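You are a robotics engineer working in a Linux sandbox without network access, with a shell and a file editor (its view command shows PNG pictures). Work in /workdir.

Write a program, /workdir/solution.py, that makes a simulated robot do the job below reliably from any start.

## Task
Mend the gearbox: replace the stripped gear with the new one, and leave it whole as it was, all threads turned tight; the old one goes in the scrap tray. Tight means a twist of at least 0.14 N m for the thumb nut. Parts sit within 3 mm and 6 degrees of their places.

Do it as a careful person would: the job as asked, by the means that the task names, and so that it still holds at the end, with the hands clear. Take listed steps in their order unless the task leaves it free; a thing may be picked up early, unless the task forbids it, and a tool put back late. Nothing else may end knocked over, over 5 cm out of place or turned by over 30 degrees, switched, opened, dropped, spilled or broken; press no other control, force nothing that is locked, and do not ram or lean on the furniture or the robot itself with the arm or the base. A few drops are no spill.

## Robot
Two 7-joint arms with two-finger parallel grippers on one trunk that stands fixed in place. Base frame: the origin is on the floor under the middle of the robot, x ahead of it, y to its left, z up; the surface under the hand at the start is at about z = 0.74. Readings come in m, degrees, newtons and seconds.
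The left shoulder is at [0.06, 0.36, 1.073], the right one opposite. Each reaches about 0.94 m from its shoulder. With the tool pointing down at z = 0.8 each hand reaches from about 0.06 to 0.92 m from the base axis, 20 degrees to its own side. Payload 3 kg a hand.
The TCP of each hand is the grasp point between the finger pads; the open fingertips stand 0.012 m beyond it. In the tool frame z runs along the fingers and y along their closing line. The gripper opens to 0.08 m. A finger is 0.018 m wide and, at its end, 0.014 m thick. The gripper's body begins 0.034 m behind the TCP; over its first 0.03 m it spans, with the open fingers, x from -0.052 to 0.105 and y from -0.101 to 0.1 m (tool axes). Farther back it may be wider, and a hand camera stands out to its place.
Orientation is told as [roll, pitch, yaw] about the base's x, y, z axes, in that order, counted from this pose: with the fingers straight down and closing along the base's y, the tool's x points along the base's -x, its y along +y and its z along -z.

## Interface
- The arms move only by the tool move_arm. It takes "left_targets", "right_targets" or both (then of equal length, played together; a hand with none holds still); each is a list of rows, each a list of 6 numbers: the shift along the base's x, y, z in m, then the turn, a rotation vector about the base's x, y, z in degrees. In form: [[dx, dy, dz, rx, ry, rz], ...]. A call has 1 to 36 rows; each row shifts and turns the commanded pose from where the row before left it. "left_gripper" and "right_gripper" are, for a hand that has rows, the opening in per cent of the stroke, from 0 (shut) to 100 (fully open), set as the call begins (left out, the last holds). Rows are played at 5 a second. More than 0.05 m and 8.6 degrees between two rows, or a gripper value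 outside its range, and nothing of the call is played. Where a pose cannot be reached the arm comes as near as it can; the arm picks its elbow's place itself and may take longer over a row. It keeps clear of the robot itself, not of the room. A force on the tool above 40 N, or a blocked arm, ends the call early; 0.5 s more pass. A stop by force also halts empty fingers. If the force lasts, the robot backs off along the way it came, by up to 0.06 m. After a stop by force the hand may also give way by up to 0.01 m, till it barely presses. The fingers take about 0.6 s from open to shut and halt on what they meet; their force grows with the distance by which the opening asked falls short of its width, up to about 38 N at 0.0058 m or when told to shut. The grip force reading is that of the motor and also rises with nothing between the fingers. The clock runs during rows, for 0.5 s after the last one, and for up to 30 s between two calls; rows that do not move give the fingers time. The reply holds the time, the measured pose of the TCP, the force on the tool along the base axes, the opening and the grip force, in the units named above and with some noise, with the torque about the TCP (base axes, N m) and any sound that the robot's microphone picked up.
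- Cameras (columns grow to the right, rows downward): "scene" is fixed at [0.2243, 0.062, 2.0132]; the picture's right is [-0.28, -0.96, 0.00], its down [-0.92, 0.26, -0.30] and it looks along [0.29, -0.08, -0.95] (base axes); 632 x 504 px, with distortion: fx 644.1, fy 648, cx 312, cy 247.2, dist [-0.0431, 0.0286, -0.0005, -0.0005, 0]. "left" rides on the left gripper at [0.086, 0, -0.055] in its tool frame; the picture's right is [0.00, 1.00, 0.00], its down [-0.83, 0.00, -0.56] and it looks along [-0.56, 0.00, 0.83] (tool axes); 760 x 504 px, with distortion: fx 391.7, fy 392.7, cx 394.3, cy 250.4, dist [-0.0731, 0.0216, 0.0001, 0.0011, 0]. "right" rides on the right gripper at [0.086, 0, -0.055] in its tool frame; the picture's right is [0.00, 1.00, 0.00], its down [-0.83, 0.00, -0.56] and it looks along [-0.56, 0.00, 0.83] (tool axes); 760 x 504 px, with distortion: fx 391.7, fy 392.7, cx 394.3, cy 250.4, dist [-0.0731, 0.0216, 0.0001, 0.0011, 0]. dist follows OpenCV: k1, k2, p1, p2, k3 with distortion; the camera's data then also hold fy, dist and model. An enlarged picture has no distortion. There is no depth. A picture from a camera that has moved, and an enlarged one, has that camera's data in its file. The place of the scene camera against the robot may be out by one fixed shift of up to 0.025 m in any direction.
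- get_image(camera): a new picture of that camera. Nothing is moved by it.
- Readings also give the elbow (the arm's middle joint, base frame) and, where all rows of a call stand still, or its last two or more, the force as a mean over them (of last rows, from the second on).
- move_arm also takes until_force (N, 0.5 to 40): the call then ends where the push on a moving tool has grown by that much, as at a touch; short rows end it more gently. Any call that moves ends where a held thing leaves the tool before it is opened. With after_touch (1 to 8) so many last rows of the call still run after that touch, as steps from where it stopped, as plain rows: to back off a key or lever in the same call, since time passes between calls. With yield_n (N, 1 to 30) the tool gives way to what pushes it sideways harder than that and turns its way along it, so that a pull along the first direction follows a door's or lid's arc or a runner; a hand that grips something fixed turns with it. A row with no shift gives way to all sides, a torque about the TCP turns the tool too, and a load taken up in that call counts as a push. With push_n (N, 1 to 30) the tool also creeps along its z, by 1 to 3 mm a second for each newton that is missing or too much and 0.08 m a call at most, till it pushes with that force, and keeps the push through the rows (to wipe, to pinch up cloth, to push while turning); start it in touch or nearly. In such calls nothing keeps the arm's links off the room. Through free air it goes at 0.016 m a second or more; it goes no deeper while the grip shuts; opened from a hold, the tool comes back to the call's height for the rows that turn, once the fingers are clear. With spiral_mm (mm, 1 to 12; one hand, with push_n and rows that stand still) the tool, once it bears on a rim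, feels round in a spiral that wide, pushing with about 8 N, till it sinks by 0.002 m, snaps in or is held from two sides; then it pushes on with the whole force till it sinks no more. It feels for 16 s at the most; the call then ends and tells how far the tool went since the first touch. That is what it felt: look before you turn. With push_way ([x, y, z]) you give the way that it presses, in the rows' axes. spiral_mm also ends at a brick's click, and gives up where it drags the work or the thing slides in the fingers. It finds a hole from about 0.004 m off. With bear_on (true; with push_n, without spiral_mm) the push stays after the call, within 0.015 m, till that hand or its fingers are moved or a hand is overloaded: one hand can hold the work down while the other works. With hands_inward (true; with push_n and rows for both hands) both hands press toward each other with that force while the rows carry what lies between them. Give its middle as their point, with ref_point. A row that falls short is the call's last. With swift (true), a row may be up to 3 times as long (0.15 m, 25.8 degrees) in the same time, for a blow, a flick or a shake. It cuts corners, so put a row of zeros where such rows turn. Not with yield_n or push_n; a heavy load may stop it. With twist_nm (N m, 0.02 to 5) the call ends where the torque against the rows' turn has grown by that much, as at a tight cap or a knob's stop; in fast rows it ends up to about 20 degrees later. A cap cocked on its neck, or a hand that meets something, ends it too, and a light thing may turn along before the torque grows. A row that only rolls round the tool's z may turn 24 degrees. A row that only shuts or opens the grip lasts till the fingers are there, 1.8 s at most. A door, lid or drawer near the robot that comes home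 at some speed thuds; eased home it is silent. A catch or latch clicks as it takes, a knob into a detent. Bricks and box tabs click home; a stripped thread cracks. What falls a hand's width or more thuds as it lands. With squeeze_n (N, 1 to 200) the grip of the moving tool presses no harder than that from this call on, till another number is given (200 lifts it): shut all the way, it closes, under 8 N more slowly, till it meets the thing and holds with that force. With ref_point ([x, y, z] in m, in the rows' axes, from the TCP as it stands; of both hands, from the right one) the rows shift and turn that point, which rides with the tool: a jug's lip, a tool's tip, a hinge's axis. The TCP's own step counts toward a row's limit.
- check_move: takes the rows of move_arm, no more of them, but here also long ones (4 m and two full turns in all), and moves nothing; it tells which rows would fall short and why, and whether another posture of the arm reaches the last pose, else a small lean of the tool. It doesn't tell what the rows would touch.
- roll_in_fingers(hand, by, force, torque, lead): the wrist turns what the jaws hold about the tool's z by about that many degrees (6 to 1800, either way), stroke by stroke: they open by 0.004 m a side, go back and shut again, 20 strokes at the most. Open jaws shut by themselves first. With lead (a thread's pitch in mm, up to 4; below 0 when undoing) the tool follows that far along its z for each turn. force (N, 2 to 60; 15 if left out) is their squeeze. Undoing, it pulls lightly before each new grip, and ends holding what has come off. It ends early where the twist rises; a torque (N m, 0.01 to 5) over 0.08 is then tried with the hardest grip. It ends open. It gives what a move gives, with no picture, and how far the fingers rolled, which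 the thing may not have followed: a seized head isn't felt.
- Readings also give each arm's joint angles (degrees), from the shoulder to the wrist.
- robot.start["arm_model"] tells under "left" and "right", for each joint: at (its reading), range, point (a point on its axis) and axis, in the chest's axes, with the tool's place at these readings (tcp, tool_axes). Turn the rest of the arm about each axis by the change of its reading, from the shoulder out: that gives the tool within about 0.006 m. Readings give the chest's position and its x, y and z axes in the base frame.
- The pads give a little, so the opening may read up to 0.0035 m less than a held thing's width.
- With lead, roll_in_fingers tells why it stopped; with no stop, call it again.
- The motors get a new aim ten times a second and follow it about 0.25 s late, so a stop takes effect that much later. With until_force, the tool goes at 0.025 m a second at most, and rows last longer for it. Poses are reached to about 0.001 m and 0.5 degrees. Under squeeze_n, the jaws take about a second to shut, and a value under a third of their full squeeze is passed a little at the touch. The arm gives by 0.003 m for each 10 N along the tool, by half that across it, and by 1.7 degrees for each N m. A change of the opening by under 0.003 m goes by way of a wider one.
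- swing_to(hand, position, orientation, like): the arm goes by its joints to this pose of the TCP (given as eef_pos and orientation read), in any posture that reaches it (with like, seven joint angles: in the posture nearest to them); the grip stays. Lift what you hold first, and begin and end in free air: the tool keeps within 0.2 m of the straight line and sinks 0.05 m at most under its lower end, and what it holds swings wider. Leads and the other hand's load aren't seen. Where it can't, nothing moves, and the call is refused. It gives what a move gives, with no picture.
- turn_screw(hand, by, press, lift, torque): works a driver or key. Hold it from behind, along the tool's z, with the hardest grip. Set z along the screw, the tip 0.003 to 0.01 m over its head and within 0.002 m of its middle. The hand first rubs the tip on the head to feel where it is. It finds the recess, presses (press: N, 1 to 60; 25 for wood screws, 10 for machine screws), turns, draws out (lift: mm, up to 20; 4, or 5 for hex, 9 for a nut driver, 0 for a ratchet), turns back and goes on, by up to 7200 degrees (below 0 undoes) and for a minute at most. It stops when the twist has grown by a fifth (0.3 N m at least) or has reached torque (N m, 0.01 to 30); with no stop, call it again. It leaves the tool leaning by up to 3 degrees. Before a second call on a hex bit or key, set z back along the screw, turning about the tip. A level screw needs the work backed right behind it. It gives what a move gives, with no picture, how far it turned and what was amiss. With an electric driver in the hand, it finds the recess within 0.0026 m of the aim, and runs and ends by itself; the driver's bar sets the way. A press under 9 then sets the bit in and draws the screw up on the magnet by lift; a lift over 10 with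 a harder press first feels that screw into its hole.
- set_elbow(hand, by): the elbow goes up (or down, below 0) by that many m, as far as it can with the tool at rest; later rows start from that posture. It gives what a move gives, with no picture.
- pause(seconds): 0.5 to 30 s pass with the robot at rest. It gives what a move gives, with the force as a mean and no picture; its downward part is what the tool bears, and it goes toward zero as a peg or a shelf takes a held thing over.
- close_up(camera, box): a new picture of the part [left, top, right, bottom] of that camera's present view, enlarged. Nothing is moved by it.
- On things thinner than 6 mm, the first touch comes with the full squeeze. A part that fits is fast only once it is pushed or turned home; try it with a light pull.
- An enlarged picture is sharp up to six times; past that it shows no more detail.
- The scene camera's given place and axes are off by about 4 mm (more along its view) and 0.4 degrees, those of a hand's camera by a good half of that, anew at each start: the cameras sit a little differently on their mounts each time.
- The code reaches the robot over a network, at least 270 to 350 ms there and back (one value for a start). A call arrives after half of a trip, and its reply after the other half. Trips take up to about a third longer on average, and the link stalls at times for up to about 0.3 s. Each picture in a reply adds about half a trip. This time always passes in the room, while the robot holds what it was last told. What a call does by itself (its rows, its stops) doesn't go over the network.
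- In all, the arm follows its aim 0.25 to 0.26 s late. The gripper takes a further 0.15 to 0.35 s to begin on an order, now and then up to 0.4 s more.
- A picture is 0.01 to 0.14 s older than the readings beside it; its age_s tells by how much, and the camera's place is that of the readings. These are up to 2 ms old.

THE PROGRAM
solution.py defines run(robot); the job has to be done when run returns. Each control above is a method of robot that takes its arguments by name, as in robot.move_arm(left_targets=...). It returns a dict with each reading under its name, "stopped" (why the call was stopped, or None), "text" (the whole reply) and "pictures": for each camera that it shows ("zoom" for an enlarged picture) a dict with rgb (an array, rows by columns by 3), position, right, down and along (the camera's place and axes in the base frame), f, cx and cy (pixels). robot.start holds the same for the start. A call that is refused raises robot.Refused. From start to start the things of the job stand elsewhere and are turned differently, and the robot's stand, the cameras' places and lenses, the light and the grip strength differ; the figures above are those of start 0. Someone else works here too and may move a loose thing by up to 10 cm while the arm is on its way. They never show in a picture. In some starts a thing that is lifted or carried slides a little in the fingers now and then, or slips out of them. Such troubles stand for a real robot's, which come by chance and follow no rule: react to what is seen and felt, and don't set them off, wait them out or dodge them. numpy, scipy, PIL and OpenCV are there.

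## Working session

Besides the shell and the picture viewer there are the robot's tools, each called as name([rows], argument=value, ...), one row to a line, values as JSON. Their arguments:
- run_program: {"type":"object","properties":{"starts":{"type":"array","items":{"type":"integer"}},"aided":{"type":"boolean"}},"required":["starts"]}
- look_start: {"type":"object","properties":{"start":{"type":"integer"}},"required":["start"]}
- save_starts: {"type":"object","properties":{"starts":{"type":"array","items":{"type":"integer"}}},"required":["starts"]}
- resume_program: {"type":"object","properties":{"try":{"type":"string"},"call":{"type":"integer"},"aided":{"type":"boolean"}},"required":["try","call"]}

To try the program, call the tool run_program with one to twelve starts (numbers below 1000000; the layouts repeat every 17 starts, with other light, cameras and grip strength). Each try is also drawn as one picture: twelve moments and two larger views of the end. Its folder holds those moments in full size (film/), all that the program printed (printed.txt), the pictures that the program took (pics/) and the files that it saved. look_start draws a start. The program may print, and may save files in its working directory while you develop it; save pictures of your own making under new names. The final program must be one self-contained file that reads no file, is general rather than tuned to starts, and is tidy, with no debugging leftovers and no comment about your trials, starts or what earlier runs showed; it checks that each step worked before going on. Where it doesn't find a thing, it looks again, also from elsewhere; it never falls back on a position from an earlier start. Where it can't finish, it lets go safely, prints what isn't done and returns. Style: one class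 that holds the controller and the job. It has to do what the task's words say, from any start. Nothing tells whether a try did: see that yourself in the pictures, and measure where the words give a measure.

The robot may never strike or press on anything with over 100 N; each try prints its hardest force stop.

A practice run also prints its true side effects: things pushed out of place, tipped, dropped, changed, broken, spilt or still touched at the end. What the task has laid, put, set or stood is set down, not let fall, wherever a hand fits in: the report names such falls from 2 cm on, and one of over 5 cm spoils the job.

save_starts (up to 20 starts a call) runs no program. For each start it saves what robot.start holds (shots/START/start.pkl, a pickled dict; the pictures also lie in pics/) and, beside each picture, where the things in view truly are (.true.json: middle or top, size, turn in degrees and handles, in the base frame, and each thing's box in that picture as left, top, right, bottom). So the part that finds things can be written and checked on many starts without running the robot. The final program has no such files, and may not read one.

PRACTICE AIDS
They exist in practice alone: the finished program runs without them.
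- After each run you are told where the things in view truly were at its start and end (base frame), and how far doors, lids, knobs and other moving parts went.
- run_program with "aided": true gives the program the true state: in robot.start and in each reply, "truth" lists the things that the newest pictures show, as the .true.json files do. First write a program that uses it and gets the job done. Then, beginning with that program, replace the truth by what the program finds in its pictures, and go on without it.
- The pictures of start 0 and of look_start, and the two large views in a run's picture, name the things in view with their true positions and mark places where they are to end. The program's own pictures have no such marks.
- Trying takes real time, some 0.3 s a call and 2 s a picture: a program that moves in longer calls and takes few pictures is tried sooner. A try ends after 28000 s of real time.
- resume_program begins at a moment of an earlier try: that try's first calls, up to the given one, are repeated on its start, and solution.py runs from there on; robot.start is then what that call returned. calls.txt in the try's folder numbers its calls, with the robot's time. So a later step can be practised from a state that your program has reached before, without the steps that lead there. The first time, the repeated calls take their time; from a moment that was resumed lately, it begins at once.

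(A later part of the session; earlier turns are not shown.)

run_program(starts=[12,16,2,5,14,15], aided=true)

```text
start 12: the program ran to its end; ended at 1217 s after 416 calls; force stops 0; side effects: pan gear new on the floor; picture: runs/031_start12/film.png
truly, at the start (base frame, m): new gear middle [0.58, -0.104, 0.749], turned 70.0 degrees; blue gear middle [0.675, -0.101, 0.792], turned -103.0 degrees; output gear middle [0.668, -0.133, 0.81], turned -103.0 degrees; red bridge middle [0.675, -0.101, 0.81], turned -103.0 degrees; thumb nut middle [0.695, -0.011, 0.822], turned -103.0 degrees; thumb nut middle [0.655, -0.191, 0.822], turned -103.0 degrees; round horn middle [0.668, -0.133, 0.826], turned -103.0 degrees; stripped gear middle [0.682, -0.069, 0.781], turned -103.0 degrees; scrap tray top [0.64, 0.071, 0.744], turned -118.0 degrees; motor driver module middle [0.62, 0.305, 0.76], turned -13.0 degrees; lithium cell middle [0.555, -0.475, 0.778], turned -103.0 degrees; lithium cell middle [0.516, -0.466, 0.778], turned -103.0 degrees; red fuse middle [0.68, 0.292, 0.758], turned -13.0 degrees; lithium cell middle [0.477, -0.457, 0.778], turned -103.0 degrees; radio module middle [0.632, 0.358, 0.761], turned -103.0 degrees; lithium cell middle [0.544, -0.521, 0.778], turned -103.0 degrees
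truly, at the end (base frame, m): spacer sleeve middle [0.814, -0.306, 0.746], turned -103.0 degrees; blue gear middle [0.733, -0.206, 0.75], turned -73.0 degrees; output gear middle [0.788, -0.24, 0.758], turned -135.0 degrees; red bridge middle [0.581, -0.086, 0.746], turned -93.0 degrees; thumb nut middle [0.772, -0.082, 0.746], turned -51.0 degrees; thumb nut middle [0.71, -0.262, 0.746], turned -101.0 degrees; round horn middle [0.765, -0.153, 0.746], turned -42.0 degrees; stripped gear middle [0.64, 0.073, 0.753], turned 171.0 degrees; scrap tray top [0.64, 0.071, 0.744], turned -118.0 degrees; lithium cell middle [0.427, -0.495, 0.778], turned -103.0 degrees; lithium cell middle [0.466, -0.504, 0.778], turned -103.0 degrees; lithium cell middle [0.505, -0.513, 0.778], turned -103.0 degrees; lithium cell middle [0.438, -0.448, 0.778], turned -103.0 degrees; lithium cell middle [0.477, -0.457, 0.778], turned -103.0 degrees; lithium cell middle [0.516, -0.466, 0.778], turned -103.0 degrees; lithium cell middle [0.544, -0.521, 0.778], turned -103.0 degrees
let fall; trying again
let fall; trying again
the new gear is not where it was left; trying again
Stopped: the new gear is nowhere to be seen. Not done or not confirmed: new gear to the seat, sleeve to the seat, blue gear to the seat, output gear to the seat, bridge to the seat, left nut to the seat, right nut to the seat, horn to the seat, stripped gear to the tray

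start 16: the program ran to its end; ended at 2356 s after 846 calls; force stops 0; side effects: none; picture: runs/031_start16/film.png
truly, at the start (base frame, m): new gear middle [0.611, -0.114, 0.749], turned 119.0 degrees; spacer sleeve middle [0.732, 0.032, 0.796], turned -103.0 degrees; blue gear middle [0.725, -0.001, 0.792], turned -103.0 degrees; output gear middle [0.718, -0.033, 0.81], turned -103.0 degrees; red bridge middle [0.725, -0.001, 0.81], turned -103.0 degrees; thumb nut middle [0.745, 0.089, 0.822], turned -103.0 degrees; thumb nut middle [0.705, -0.09, 0.822], turned -103.0 degrees; round horn middle [0.718, -0.033, 0.826], turned -103.0 degrees; stripped gear middle [0.732, 0.032, 0.781], turned -103.0 degrees; scrap tray top [0.657, 0.199, 0.744], turned -103.0 degrees; lithium cell middle [0.605, -0.374, 0.778], turned -103.0 degrees; lithium cell middle [0.566, -0.366, 0.778], turned -103.0 degrees; lithium cell middle [0.527, -0.357, 0.778], turned -103.0 degrees; lithium cell middle [0.594, -0.421, 0.778], turned -103.0 degrees; lithium cell middle [0.555, -0.412, 0.778], turned -103.0 degrees; lithium cell middle [0.488, -0.348, 0.778], turned -103.0 degrees
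truly, at the end (base frame, m): new gear middle [0.732, 0.032, 0.781], turned 119.0 degrees; spacer sleeve middle [0.732, 0.032, 0.796], turned 168.0 degrees; blue gear middle [0.725, -0.001, 0.792], turned 77.0 degrees; output gear middle [0.717, -0.033, 0.81], turned 176.0 degrees; red bridge middle [0.613, -0.172, 0.746], turned -57.0 degrees; thumb nut middle [0.792, 0.169, 0.746], turned -109.0 degrees; thumb nut middle [0.735, -0.178, 0.746], turned -110.0 degrees; round horn middle [0.599, -0.009, 0.746], turned -149.0 degrees; stripped gear middle [0.654, 0.232, 0.753], turned 6.0 degrees; scrap tray top [0.654, 0.24, 0.744], turned -86.0 degrees; pack lid middle [0.447, -0.574, 0.749], turned -103.0 degrees; lithium cell middle [0.477, -0.395, 0.778], turned -103.0 degrees; lithium cell middle [0.516, -0.404, 0.778], turned -103.0 degrees; orange frame middle [0.535, -0.593, 0.749], turned -103.0 degrees; lithium cell middle [0.555, -0.412, 0.778], turned -103.0 degrees; lithium cell middle [0.488, -0.348, 0.778], turned -103.0 degrees
let fall; trying again
let fall; trying again
let fall; trying again
let fall; trying again
let fall; trying again
the sleeve is no longer under the hand; trying again
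the sleeve is no longer under the hand; trying again
the sleeve is no longer under the hand; trying again
the sleeve is no longer under the hand; trying again
the sleeve is no longer under the hand; trying again
let fall; trying again
the output gear slipped out of the fingers; trying again
the hand met something on its way down; trying again
Stopped: the bridge could not be brought to the seat. Not done or not confirmed: bridge to the seat, left nut to the seat, right nut to the seat, horn to the seat, stripped gear to the tray

start 2: the program ran to its end; ended at 1510 s after 586 calls; force stops 0; side effects: none; picture: runs/031_start2/film.png
truly, at the start (base frame, m): new gear middle [0.821, -0.139, 0.749], turned -24.0 degrees; blue gear middle [0.725, -0.051, 0.792], turned -103.0 degrees; output gear middle [0.718, -0.083, 0.81], turned -103.0 degrees; red bridge middle [0.725, -0.051, 0.81], turned -103.0 degrees; thumb nut middle [0.745, 0.039, 0.822], turned -103.0 degrees; thumb nut middle [0.705, -0.14, 0.822], turned -103.0 degrees; round horn middle [0.718, -0.083, 0.826], turned -103.0 degrees; stripped gear middle [0.732, -0.018, 0.781], turned -103.0 degrees; scrap tray top [0.579, -0.094, 0.744], turned 115.0 degrees; lithium cell middle [0.566, -0.416, 0.778], turned -103.0 degrees; lithium cell middle [0.527, -0.407, 0.778], turned -103.0 degrees; lithium cell middle [0.605, -0.424, 0.778], turned -103.0 degrees; lithium cell middle [0.488, -0.398, 0.778], turned -103.0 degrees; lithium cell middle [0.555, -0.462, 0.778], turned -103.0 degrees; lithium cell middle [0.516, -0.454, 0.778], turned -103.0 degrees; lithium cell middle [0.594, -0.471, 0.778], turned -103.0 degrees
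truly, at the end (base frame, m): new gear middle [0.732, -0.018, 0.781], turned 98.0 degrees; spacer sleeve middle [0.732, -0.018, 0.796], turned -121.0 degrees; blue gear middle [0.725, -0.051, 0.792], turned -37.0 degrees; output gear middle [0.859, -0.082, 0.754], turned -7.0 degrees; red bridge middle [0.691, -0.298, 0.746], turned -43.0 degrees; thumb nut middle [0.722, 0.074, 0.746], turned -11.0 degrees; thumb nut middle [0.764, -0.244, 0.746], turned 65.0 degrees; round horn middle [0.619, 0.026, 0.746], turned -58.0 degrees; stripped gear middle [0.579, -0.088, 0.753], turned -102.0 degrees; scrap tray top [0.579, -0.094, 0.744], turned 115.0 degrees; lithium cell middle [0.477, -0.445, 0.778], turned -103.0 degrees; lithium cell middle [0.516, -0.454, 0.778], turned -103.0 degrees; lithium cell middle [0.488, -0.398, 0.778], turned -103.0 degrees; lithium cell middle [0.555, -0.462, 0.778], turned -103.0 degrees; pack lid middle [0.447, -0.624, 0.749], turned -103.0 degrees; lithium cell middle [0.527, -0.407, 0.778], turned -103.0 degrees
let fall; trying again
let fall; trying again
let fall; trying again
the right hand did not arrive (out of reach); trying again
let fall; trying again
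let fall; trying again
let fall; trying again
let fall; trying again
Stopped: the output gear lies out of reach. Not done or not confirmed: output gear to the seat, bridge to the seat, left nut to the seat, right nut to the seat, horn to the seat, stripped gear to the tray

start 5: the program ran to its end; ended at 2828 s after 1084 calls; force stops 0; side effects: none; picture: runs/031_start5/film.png
truly, at the start (base frame, m): new gear middle [0.612, -0.339, 0.749], turned 13.0 degrees; blue gear middle [0.625, -0.101, 0.792], turned -103.0 degrees; output gear middle [0.618, -0.133, 0.81], turned -103.0 degrees; red bridge middle [0.625, -0.101, 0.81], turned -103.0 degrees; thumb nut middle [0.645, -0.011, 0.822], turned -103.0 degrees; thumb nut middle [0.605, -0.191, 0.822], turned -103.0 degrees; round horn middle [0.618, -0.133, 0.826], turned -103.0 degrees; stripped gear middle [0.632, -0.069, 0.781], turned -103.0 degrees; scrap tray top [0.489, -0.046, 0.744], turned -48.0 degrees; lithium cell middle [0.505, -0.475, 0.778], turned -103.0 degrees; lithium cell middle [0.466, -0.466, 0.778], turned -103.0 degrees; lithium cell middle [0.427, -0.457, 0.778], turned -103.0 degrees; lithium cell middle [0.494, -0.521, 0.778], turned -103.0 degrees; lithium cell middle [0.388, -0.448, 0.778], turned -103.0 degrees; lithium cell middle [0.455, -0.513, 0.778], turned -103.0 degrees; lithium cell middle [0.416, -0.504, 0.778], turned -103.0 degrees
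truly, at the end (base frame, m): new gear middle [0.632, -0.069, 0.781], turned -36.0 degrees; spacer sleeve middle [0.632, -0.069, 0.796], turned -18.0 degrees; blue gear middle [0.625, -0.101, 0.792], turned -66.0 degrees; output gear middle [0.618, -0.133, 0.81], turned 65.0 degrees; red bridge middle [0.625, -0.101, 0.81], turned -103.0 degrees; thumb nut middle [0.605, -0.191, 0.822], turned 20.0 degrees; round horn middle [0.618, -0.133, 0.826], turned -132.0 degrees; stripped gear middle [0.484, -0.041, 0.753], turned -88.0 degrees; scrap tray top [0.481, -0.045, 0.744], turned -49.0 degrees; lithium cell middle [0.416, -0.504, 0.778], turned -103.0 degrees; lithium cell middle [0.455, -0.513, 0.778], turned -103.0 degrees; lithium cell middle [0.377, -0.495, 0.778], turned -103.0 degrees; lithium cell middle [0.494, -0.521, 0.778], turned -103.0 degrees; lithium cell middle [0.427, -0.457, 0.778], turned -103.0 degrees; lithium cell middle [0.466, -0.466, 0.778], turned -103.0 degrees; lithium cell middle [0.388, -0.448, 0.778], turned -103.0 degrees
let fall; trying again
let fall; trying again
let fall; trying again
the new gear is no longer under the hand; trying again
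let fall; trying again
let fall; trying again
let fall; trying again
let fall; trying again
the bridge slipped out of the fingers; trying again
let fall; trying again
The gearbox is mended.

start 14: the program ran to its end; ended at 1909 s after 813 calls; force stops 0; side effects: none; picture: runs/031_start14/film.png
truly, at the start (base frame, m): new gear middle [0.785, -0.112, 0.749], turned -84.0 degrees; blue gear middle [0.725, -0.001, 0.792], turned -103.0 degrees; output gear middle [0.718, -0.033, 0.81], turned -103.0 degrees; red bridge middle [0.725, -0.001, 0.81], turned -103.0 degrees; thumb nut middle [0.745, 0.089, 0.822], turned -103.0 degrees; thumb nut middle [0.705, -0.091, 0.822], turned -103.0 degrees; round horn middle [0.718, -0.033, 0.826], turned -103.0 degrees; stripped gear middle [0.732, 0.031, 0.781], turned -103.0 degrees; scrap tray top [0.617, 0.028, 0.744], turned -78.0 degrees; lithium cell middle [0.605, -0.375, 0.778], turned -103.0 degrees; lithium cell middle [0.566, -0.366, 0.778], turned -103.0 degrees; lithium cell middle [0.527, -0.357, 0.778], turned -103.0 degrees; lithium cell middle [0.594, -0.421, 0.778], turned -103.0 degrees; lithium cell middle [0.555, -0.413, 0.778], turned -103.0 degrees; lithium cell middle [0.488, -0.348, 0.778], turned -103.0 degrees; lithium cell middle [0.516, -0.404, 0.778], turned -103.0 degrees
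truly, at the end (base frame, m): new gear middle [0.732, 0.031, 0.781], turned -124.0 degrees; blue gear middle [0.725, -0.001, 0.792], turned 151.0 degrees; output gear middle [0.718, -0.033, 0.81], turned -104.0 degrees; red bridge middle [0.725, -0.001, 0.81], turned -103.0 degrees; thumb nut middle [0.745, 0.089, 0.822], turned 46.0 degrees; thumb nut middle [0.705, -0.091, 0.822], turned -98.0 degrees; round horn middle [0.718, -0.033, 0.826], turned -13.0 degrees; stripped gear middle [0.625, 0.024, 0.753], turned -58.0 degrees; scrap tray top [0.626, 0.029, 0.744], turned -71.0 degrees; pack lid middle [0.447, -0.574, 0.749], turned -103.0 degrees; lithium cell middle [0.477, -0.395, 0.778], turned -103.0 degrees; lithium cell middle [0.516, -0.404, 0.778], turned -103.0 degrees; orange frame middle [0.535, -0.594, 0.749], turned -103.0 degrees; lithium cell middle [0.555, -0.413, 0.778], turned -103.0 degrees; lithium cell middle [0.488, -0.348, 0.778], turned -103.0 degrees; lithium cell middle [0.594, -0.421, 0.778], turned -103.0 degrees
let fall; trying again
the hand met something on its way down; trying again
let fall; trying again
let fall; trying again
let fall; trying again
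the hand met something on its way down; trying again
the left hand did not arrive (out of reach); trying again
let fall; trying again
the blue gear is no longer under the hand; trying again
let fall; trying again
The gearbox is mended.

start 15: the program ran to its end; ended at 2794 s after 1075 calls; force stops 1, the hardest at 40 N; side effects: none; picture: runs/031_start15/film.png
truly, at the start (base frame, m): new gear middle [0.594, -0.117, 0.749], turned 169.0 degrees; blue gear middle [0.725, -0.051, 0.792], turned -103.0 degrees; output gear middle [0.718, -0.083, 0.81], turned -103.0 degrees; red bridge middle [0.725, -0.051, 0.81], turned -103.0 degrees; thumb nut middle [0.745, 0.039, 0.822], turned -103.0 degrees; thumb nut middle [0.705, -0.141, 0.822], turned -103.0 degrees; round horn middle [0.718, -0.083, 0.826], turned -103.0 degrees; stripped gear middle [0.732, -0.019, 0.781], turned -103.0 degrees; scrap tray top [0.609, 0.035, 0.744], turned -159.0 degrees; scrap tray middle [0.609, 0.035, 0.751], turned -159.0 degrees; lithium cell middle [0.488, -0.398, 0.778], turned -103.0 degrees; lithium cell middle [0.527, -0.407, 0.778], turned -103.0 degrees; lithium cell middle [0.566, -0.416, 0.778], turned -103.0 degrees; lithium cell middle [0.605, -0.425, 0.778], turned -103.0 degrees; lithium cell middle [0.477, -0.445, 0.778], turned -103.0 degrees; lithium cell middle [0.516, -0.454, 0.778], turned -103.0 degrees
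truly, at the end (base frame, m): new gear middle [0.732, -0.019, 0.781], turned -137.0 degrees; spacer sleeve middle [0.732, -0.018, 0.796], turned 52.0 degrees; blue gear middle [0.725, -0.051, 0.792], turned 2.0 degrees; output gear middle [0.718, -0.083, 0.81], turned 7.0 degrees; red bridge middle [0.725, -0.05, 0.81], turned -103.0 degrees; thumb nut middle [0.745, 0.039, 0.822], turned 19.0 degrees; thumb nut middle [0.705, -0.141, 0.822], turned -36.0 degrees; round horn middle [0.718, -0.083, 0.826], turned -163.0 degrees; stripped gear middle [0.608, 0.034, 0.753], turned -71.0 degrees; scrap tray top [0.61, 0.039, 0.744], turned -160.0 degrees; lithium cell middle [0.477, -0.445, 0.778], turned -103.0 degrees; lithium cell middle [0.516, -0.454, 0.778], turned -103.0 degrees; lithium cell middle [0.555, -0.463, 0.778], turned -103.0 degrees; lithium cell middle [0.488, -0.398, 0.778], turned -103.0 degrees; pack lid middle [0.447, -0.624, 0.749], turned -103.0 degrees; lithium cell middle [0.527, -0.407, 0.778], turned -103.0 degrees
let fall; trying again
let fall; trying again
let fall; trying again
let fall; trying again
the fingers did not close on the blue gear; trying again
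let fall; trying again
the fingers did not close on the new gear; trying again
let fall; trying again
the hand met something on its way down; trying again
the new gear slipped out of the fingers; trying again
let fall; trying again
let fall; trying again
the right hand did not arrive (out of reach); trying again
The gearbox is mended.
```

```bash
cd /workdir; grep 'DROP\|FOUND\|TROUBLE\|handover\|^drag\|^locate\|^refine new' runs/031_start12/log.txt | grep -v 'let fall' | cut -c1-170; echo ----; grep -n 'DROP\|FOUND\|TROUBLE\|handover\|^drag\|^== bridge' runs/031_start16/log.txt | grep -v 'let fall' | cut -c1-150 | tail -62; echo ---; grep 'check_seat\|tighten\|press_home.*nut' runs/031_start5/log.txt
```

```text
DROP bridge [  0.21 -10.43 114.42]
FOUND 180 bridge merit 1.05 at [  5.67 -94.49   5.26] tilt 0.96 | true [  6.81 -94.46   6.02] 180
DROP stripped gear [-65.46   0.1  118.67]
FOUND 246 stripped gear merit 0.70 at [-56.09  14.37  38.66] tilt 172.89 | true [-53.64  14.95  38.02] 172
FOUND 258 stripped gear merit 0.73 at [-54.34  15.04  38.05] tilt 174.72 | true [-53.64  14.95  38.02] 172
FOUND 287 stripped gear merit 0.89 at [-162.18  -72.64   12.67] tilt 179.24 | true [-161.26  -71.74   13.02] 180
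locate new gear 0 0.01 0.00 [0. 0.]
locate new gear 0 0.13 0.27 [ 91.28 117.21]
locate new gear 1 0.01 0.00 [0. 0.]
locate new gear 1 0.25 0.29 [ 93.32 114.53]
locate new gear 2 0.01 0.00 [0. 0.]
locate new gear 2 0.25 0.19 [ 126.16 -141.62]
locate new gear 3 0.01 0.00 [0. 0.]
locate new gear 3 0.25 0.24 [147.88 -20.04]
TROUBLE the new gear is not where it was left
FOUND 313 new gear merit 0.20 at [-51.94 -18.14  50.73] tilt 107.78 | true [-278.25  339.62 -716.98] 90
FOUND 325 new gear merit 0.19 at [75.84 25.25 52.26] tilt 90.88 | true [-278.25  339.62 -716.98] 90
FOUND 337 new gear merit 0.29 at [-67.46 183.99  22.06] tilt 88.61 | true [-278.25  339.62 -716.98] 90
FOUND 349 new gear merit 0.31 at [-67.05 184.06  21.8 ] tilt 88.12 | true [-278.25  339.62 -716.98] 90
FOUND 364 new gear merit 0.25 at [-93.23 -23.83  52.83] tilt 51.82 | true [-278.81  338.71 -716.38] 90
FOUND 376 new gear merit 0.16 at [ -88.21 -131.04   23.67] tilt 90.49 | true [-278.81  338.71 -716.38] 90
FOUND 388 new gear merit 0.19 at [  61.09 -127.86   14.94] tilt 135.17 | true [-278.81  338.71 -716.38] 90
FOUND 402 new gear merit 0.17 at [ 89.52 -28.93  40.44] tilt 149.72 | true [-278.25  339.62 -716.98] 90
FOUND 414 new gear merit 0.22 at [125.93 228.75  22.71] tilt 89.39 | true [-278.25  339.62 -716.98] 90
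----
228:== bridge seat -> table
245:DROP bridge [ -0.52 -62.83  87.7 ]
249:== bridge lost -> table
262:FOUND 195 bridge merit 1.02 at [  1.38 -71.57   5.39] tilt 1.04 | true [  1.23 -71.63   6.65] 0
282:DROP output gear [ 60.84   1.38 138.41]
298:FOUND 219 output gear merit 0.67 at [ 47.97 -71.04  30.08] tilt 1.82 | true [ 48.6  -70.39  29.91] 2
311:FOUND 231 output gear merit 0.66 at [ 47.77 -71.28  29.5 ] tilt 2.82 | true [ 48.6  -70.39  29.91] 2
346:FOUND 254 output gear merit 0.69 at [248.35 -30.22  17.25] tilt 2.21 | true [248.49 -29.46  17.91] 0
367:DROP blue gear [ -0.68 -48.99 107.21]
384:FOUND 280 blue gear merit 0.82 at [ -0.42 -59.98  21.98] tilt 3.38 | true [ -1.11 -59.04  21.91] 0
420:FOUND 304 blue gear merit 0.88 at [ 229.1  -140.43    9.68] tilt 0.51 | true [ 229.4  -140.36    9.91] 0
439:DROP sleeve [-39.89  27.84 105.5 ]
456:FOUND 329 sleeve merit 0.65 at [-53.77  44.7    6.44] tilt 0.16 | true [-53.37  44.25   6.65] 0
474:DROP stripped gear [-44.39  -1.1  118.  ]
491:FOUND 354 stripped gear merit 0.66 at [ -98.46 -137.69    9.88] tilt 1.49 | true [ -99.23 -140.2     9.65] 0
505:FOUND 367 stripped gear merit 0.76 at [ -98.99 -139.46    7.9 ] tilt 1.53 | true [ -99.23 -140.2     9.65] 0
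607:drag sleeve [-44.33   7.73   0.  ]
628:FOUND 435 sleeve merit 0.67 at [-87.67  52.77   6.23] tilt 0.18 | true [-87.87  51.9    6.65] 0
643:TROUBLE the sleeve is no longer under the hand
660:TROUBLE the sleeve is no longer under the hand
678:TROUBLE the sleeve is no longer under the hand
695:TROUBLE the sleeve is no longer under the hand
712:TROUBLE the sleeve is no longer under the hand
786:DROP blue gear [ -1.49 -60.53  74.8 ]
803:FOUND 532 blue gear merit 0.75 at [ -0.57 -58.    29.44] tilt 18.76 | true [  0.13 -57.53  30.65] 21
816:FOUND 544 blue gear merit 0.79 at [ -0.87 -57.65  29.49] tilt 18.59 | true [  0.13 -57.53  30.65] 21
852:FOUND 568 blue gear merit 0.86 at [ 187.69 -130.51    9.6 ] tilt 2.02 | true [ 187.54 -130.4    10.65] 0
927:TROUBLE the output gear slipped out of the fingers
943:FOUND 621 output gear merit 0.66 at [246.68 -33.7   17.53] tilt 1.50 | true [247.42 -33.8   17.91] 0
957:FOUND 634 output gear merit 0.68 at [247.   -33.89  16.84] tilt 4.27 | true [247.42 -33.8   17.91] 0
1000:== bridge table -> seat
1017:drag bridge [-14.64  -3.27   0.  ]
1025:== bridge lost -> seat
1038:FOUND 679 bridge merit 1.08 at [-11.19 -73.57   5.38] tilt 0.33 | true [-10.48 -74.25   6.65] 0
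1039:== bridge table -> seat
1056:drag bridge [-14.78   2.55   0.  ]
1064:== bridge lost -> seat
1077:FOUND 702 bridge merit 1.08 at [-24.37 -70.42   5.72] tilt 0.85 | true [-24.4  -69.41   5.91] 0
1078:== bridge table -> seat
1095:drag bridge [-14.78   2.58   0.  ]
1103:== bridge lost -> seat
1117:FOUND 726 bridge merit 1.05 at [-36.84 -67.11   5.34] tilt 0.19 | true [-36.52 -67.78   6.65] 0
1118:== bridge table -> seat
1133:drag bridge [-12.27  -8.63   0.  ]
1141:== bridge lost -> seat
1154:FOUND 748 bridge merit 1.03 at [-47.6  -75.11   5.48] tilt 0.64 | true [-47.14 -75.28   6.65] 0
1155:== bridge table -> seat
1172:TROUBLE the hand met something on its way down
1176:== bridge lost -> seat
1189:FOUND 770 bridge merit 1.02 at [-47.58 -75.01   5.48] tilt 0.81 | true [-47.14 -75.28   6.65] 0
1190:== bridge table -> seat
1205:drag bridge [-14.78   2.58   0.  ]
1214:== bridge lost -> seat
1228:FOUND 794 bridge merit 1.03 at [-60.07 -71.9    5.25] tilt 0.02 | true [-60.16 -72.04   6.65] 0
1229:== bridge table -> seat
1244:drag bridge [-12.27  -8.63   0.  ]
1252:== bridge lost -> seat
1265:FOUND 816 bridge merit 1.03 at [-67.17 -77.49   5.39] tilt 0.89 | true [-67.1  -77.69   6.65] 0
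1266:== bridge table -> seat
1294:== bridge lost -> seat
1309:FOUND 844 bridge merit 1.09 at [191.81 -70.98   5.55] tilt 0.22 | true [192.21 -70.84   5.91] 0
---
tighten 0.28
press_home left nut -0.07
tighten 0.30
press_home right nut 0.08
check_seat horn 0.67
check_seat right nut 0.85
check_seat left nut 0.90
```

View /workdir/runs/031_start5/film.png

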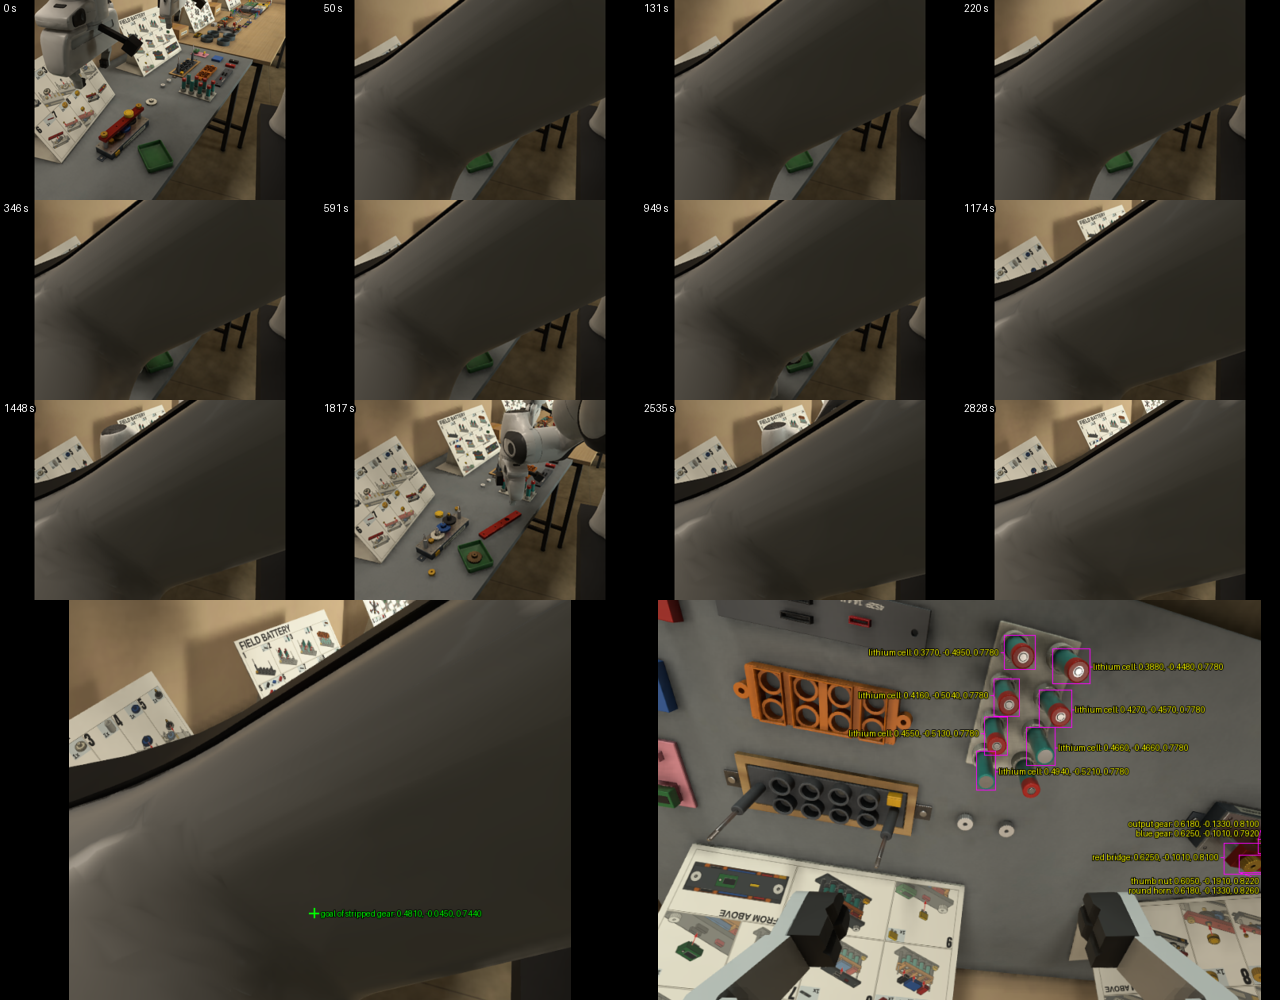

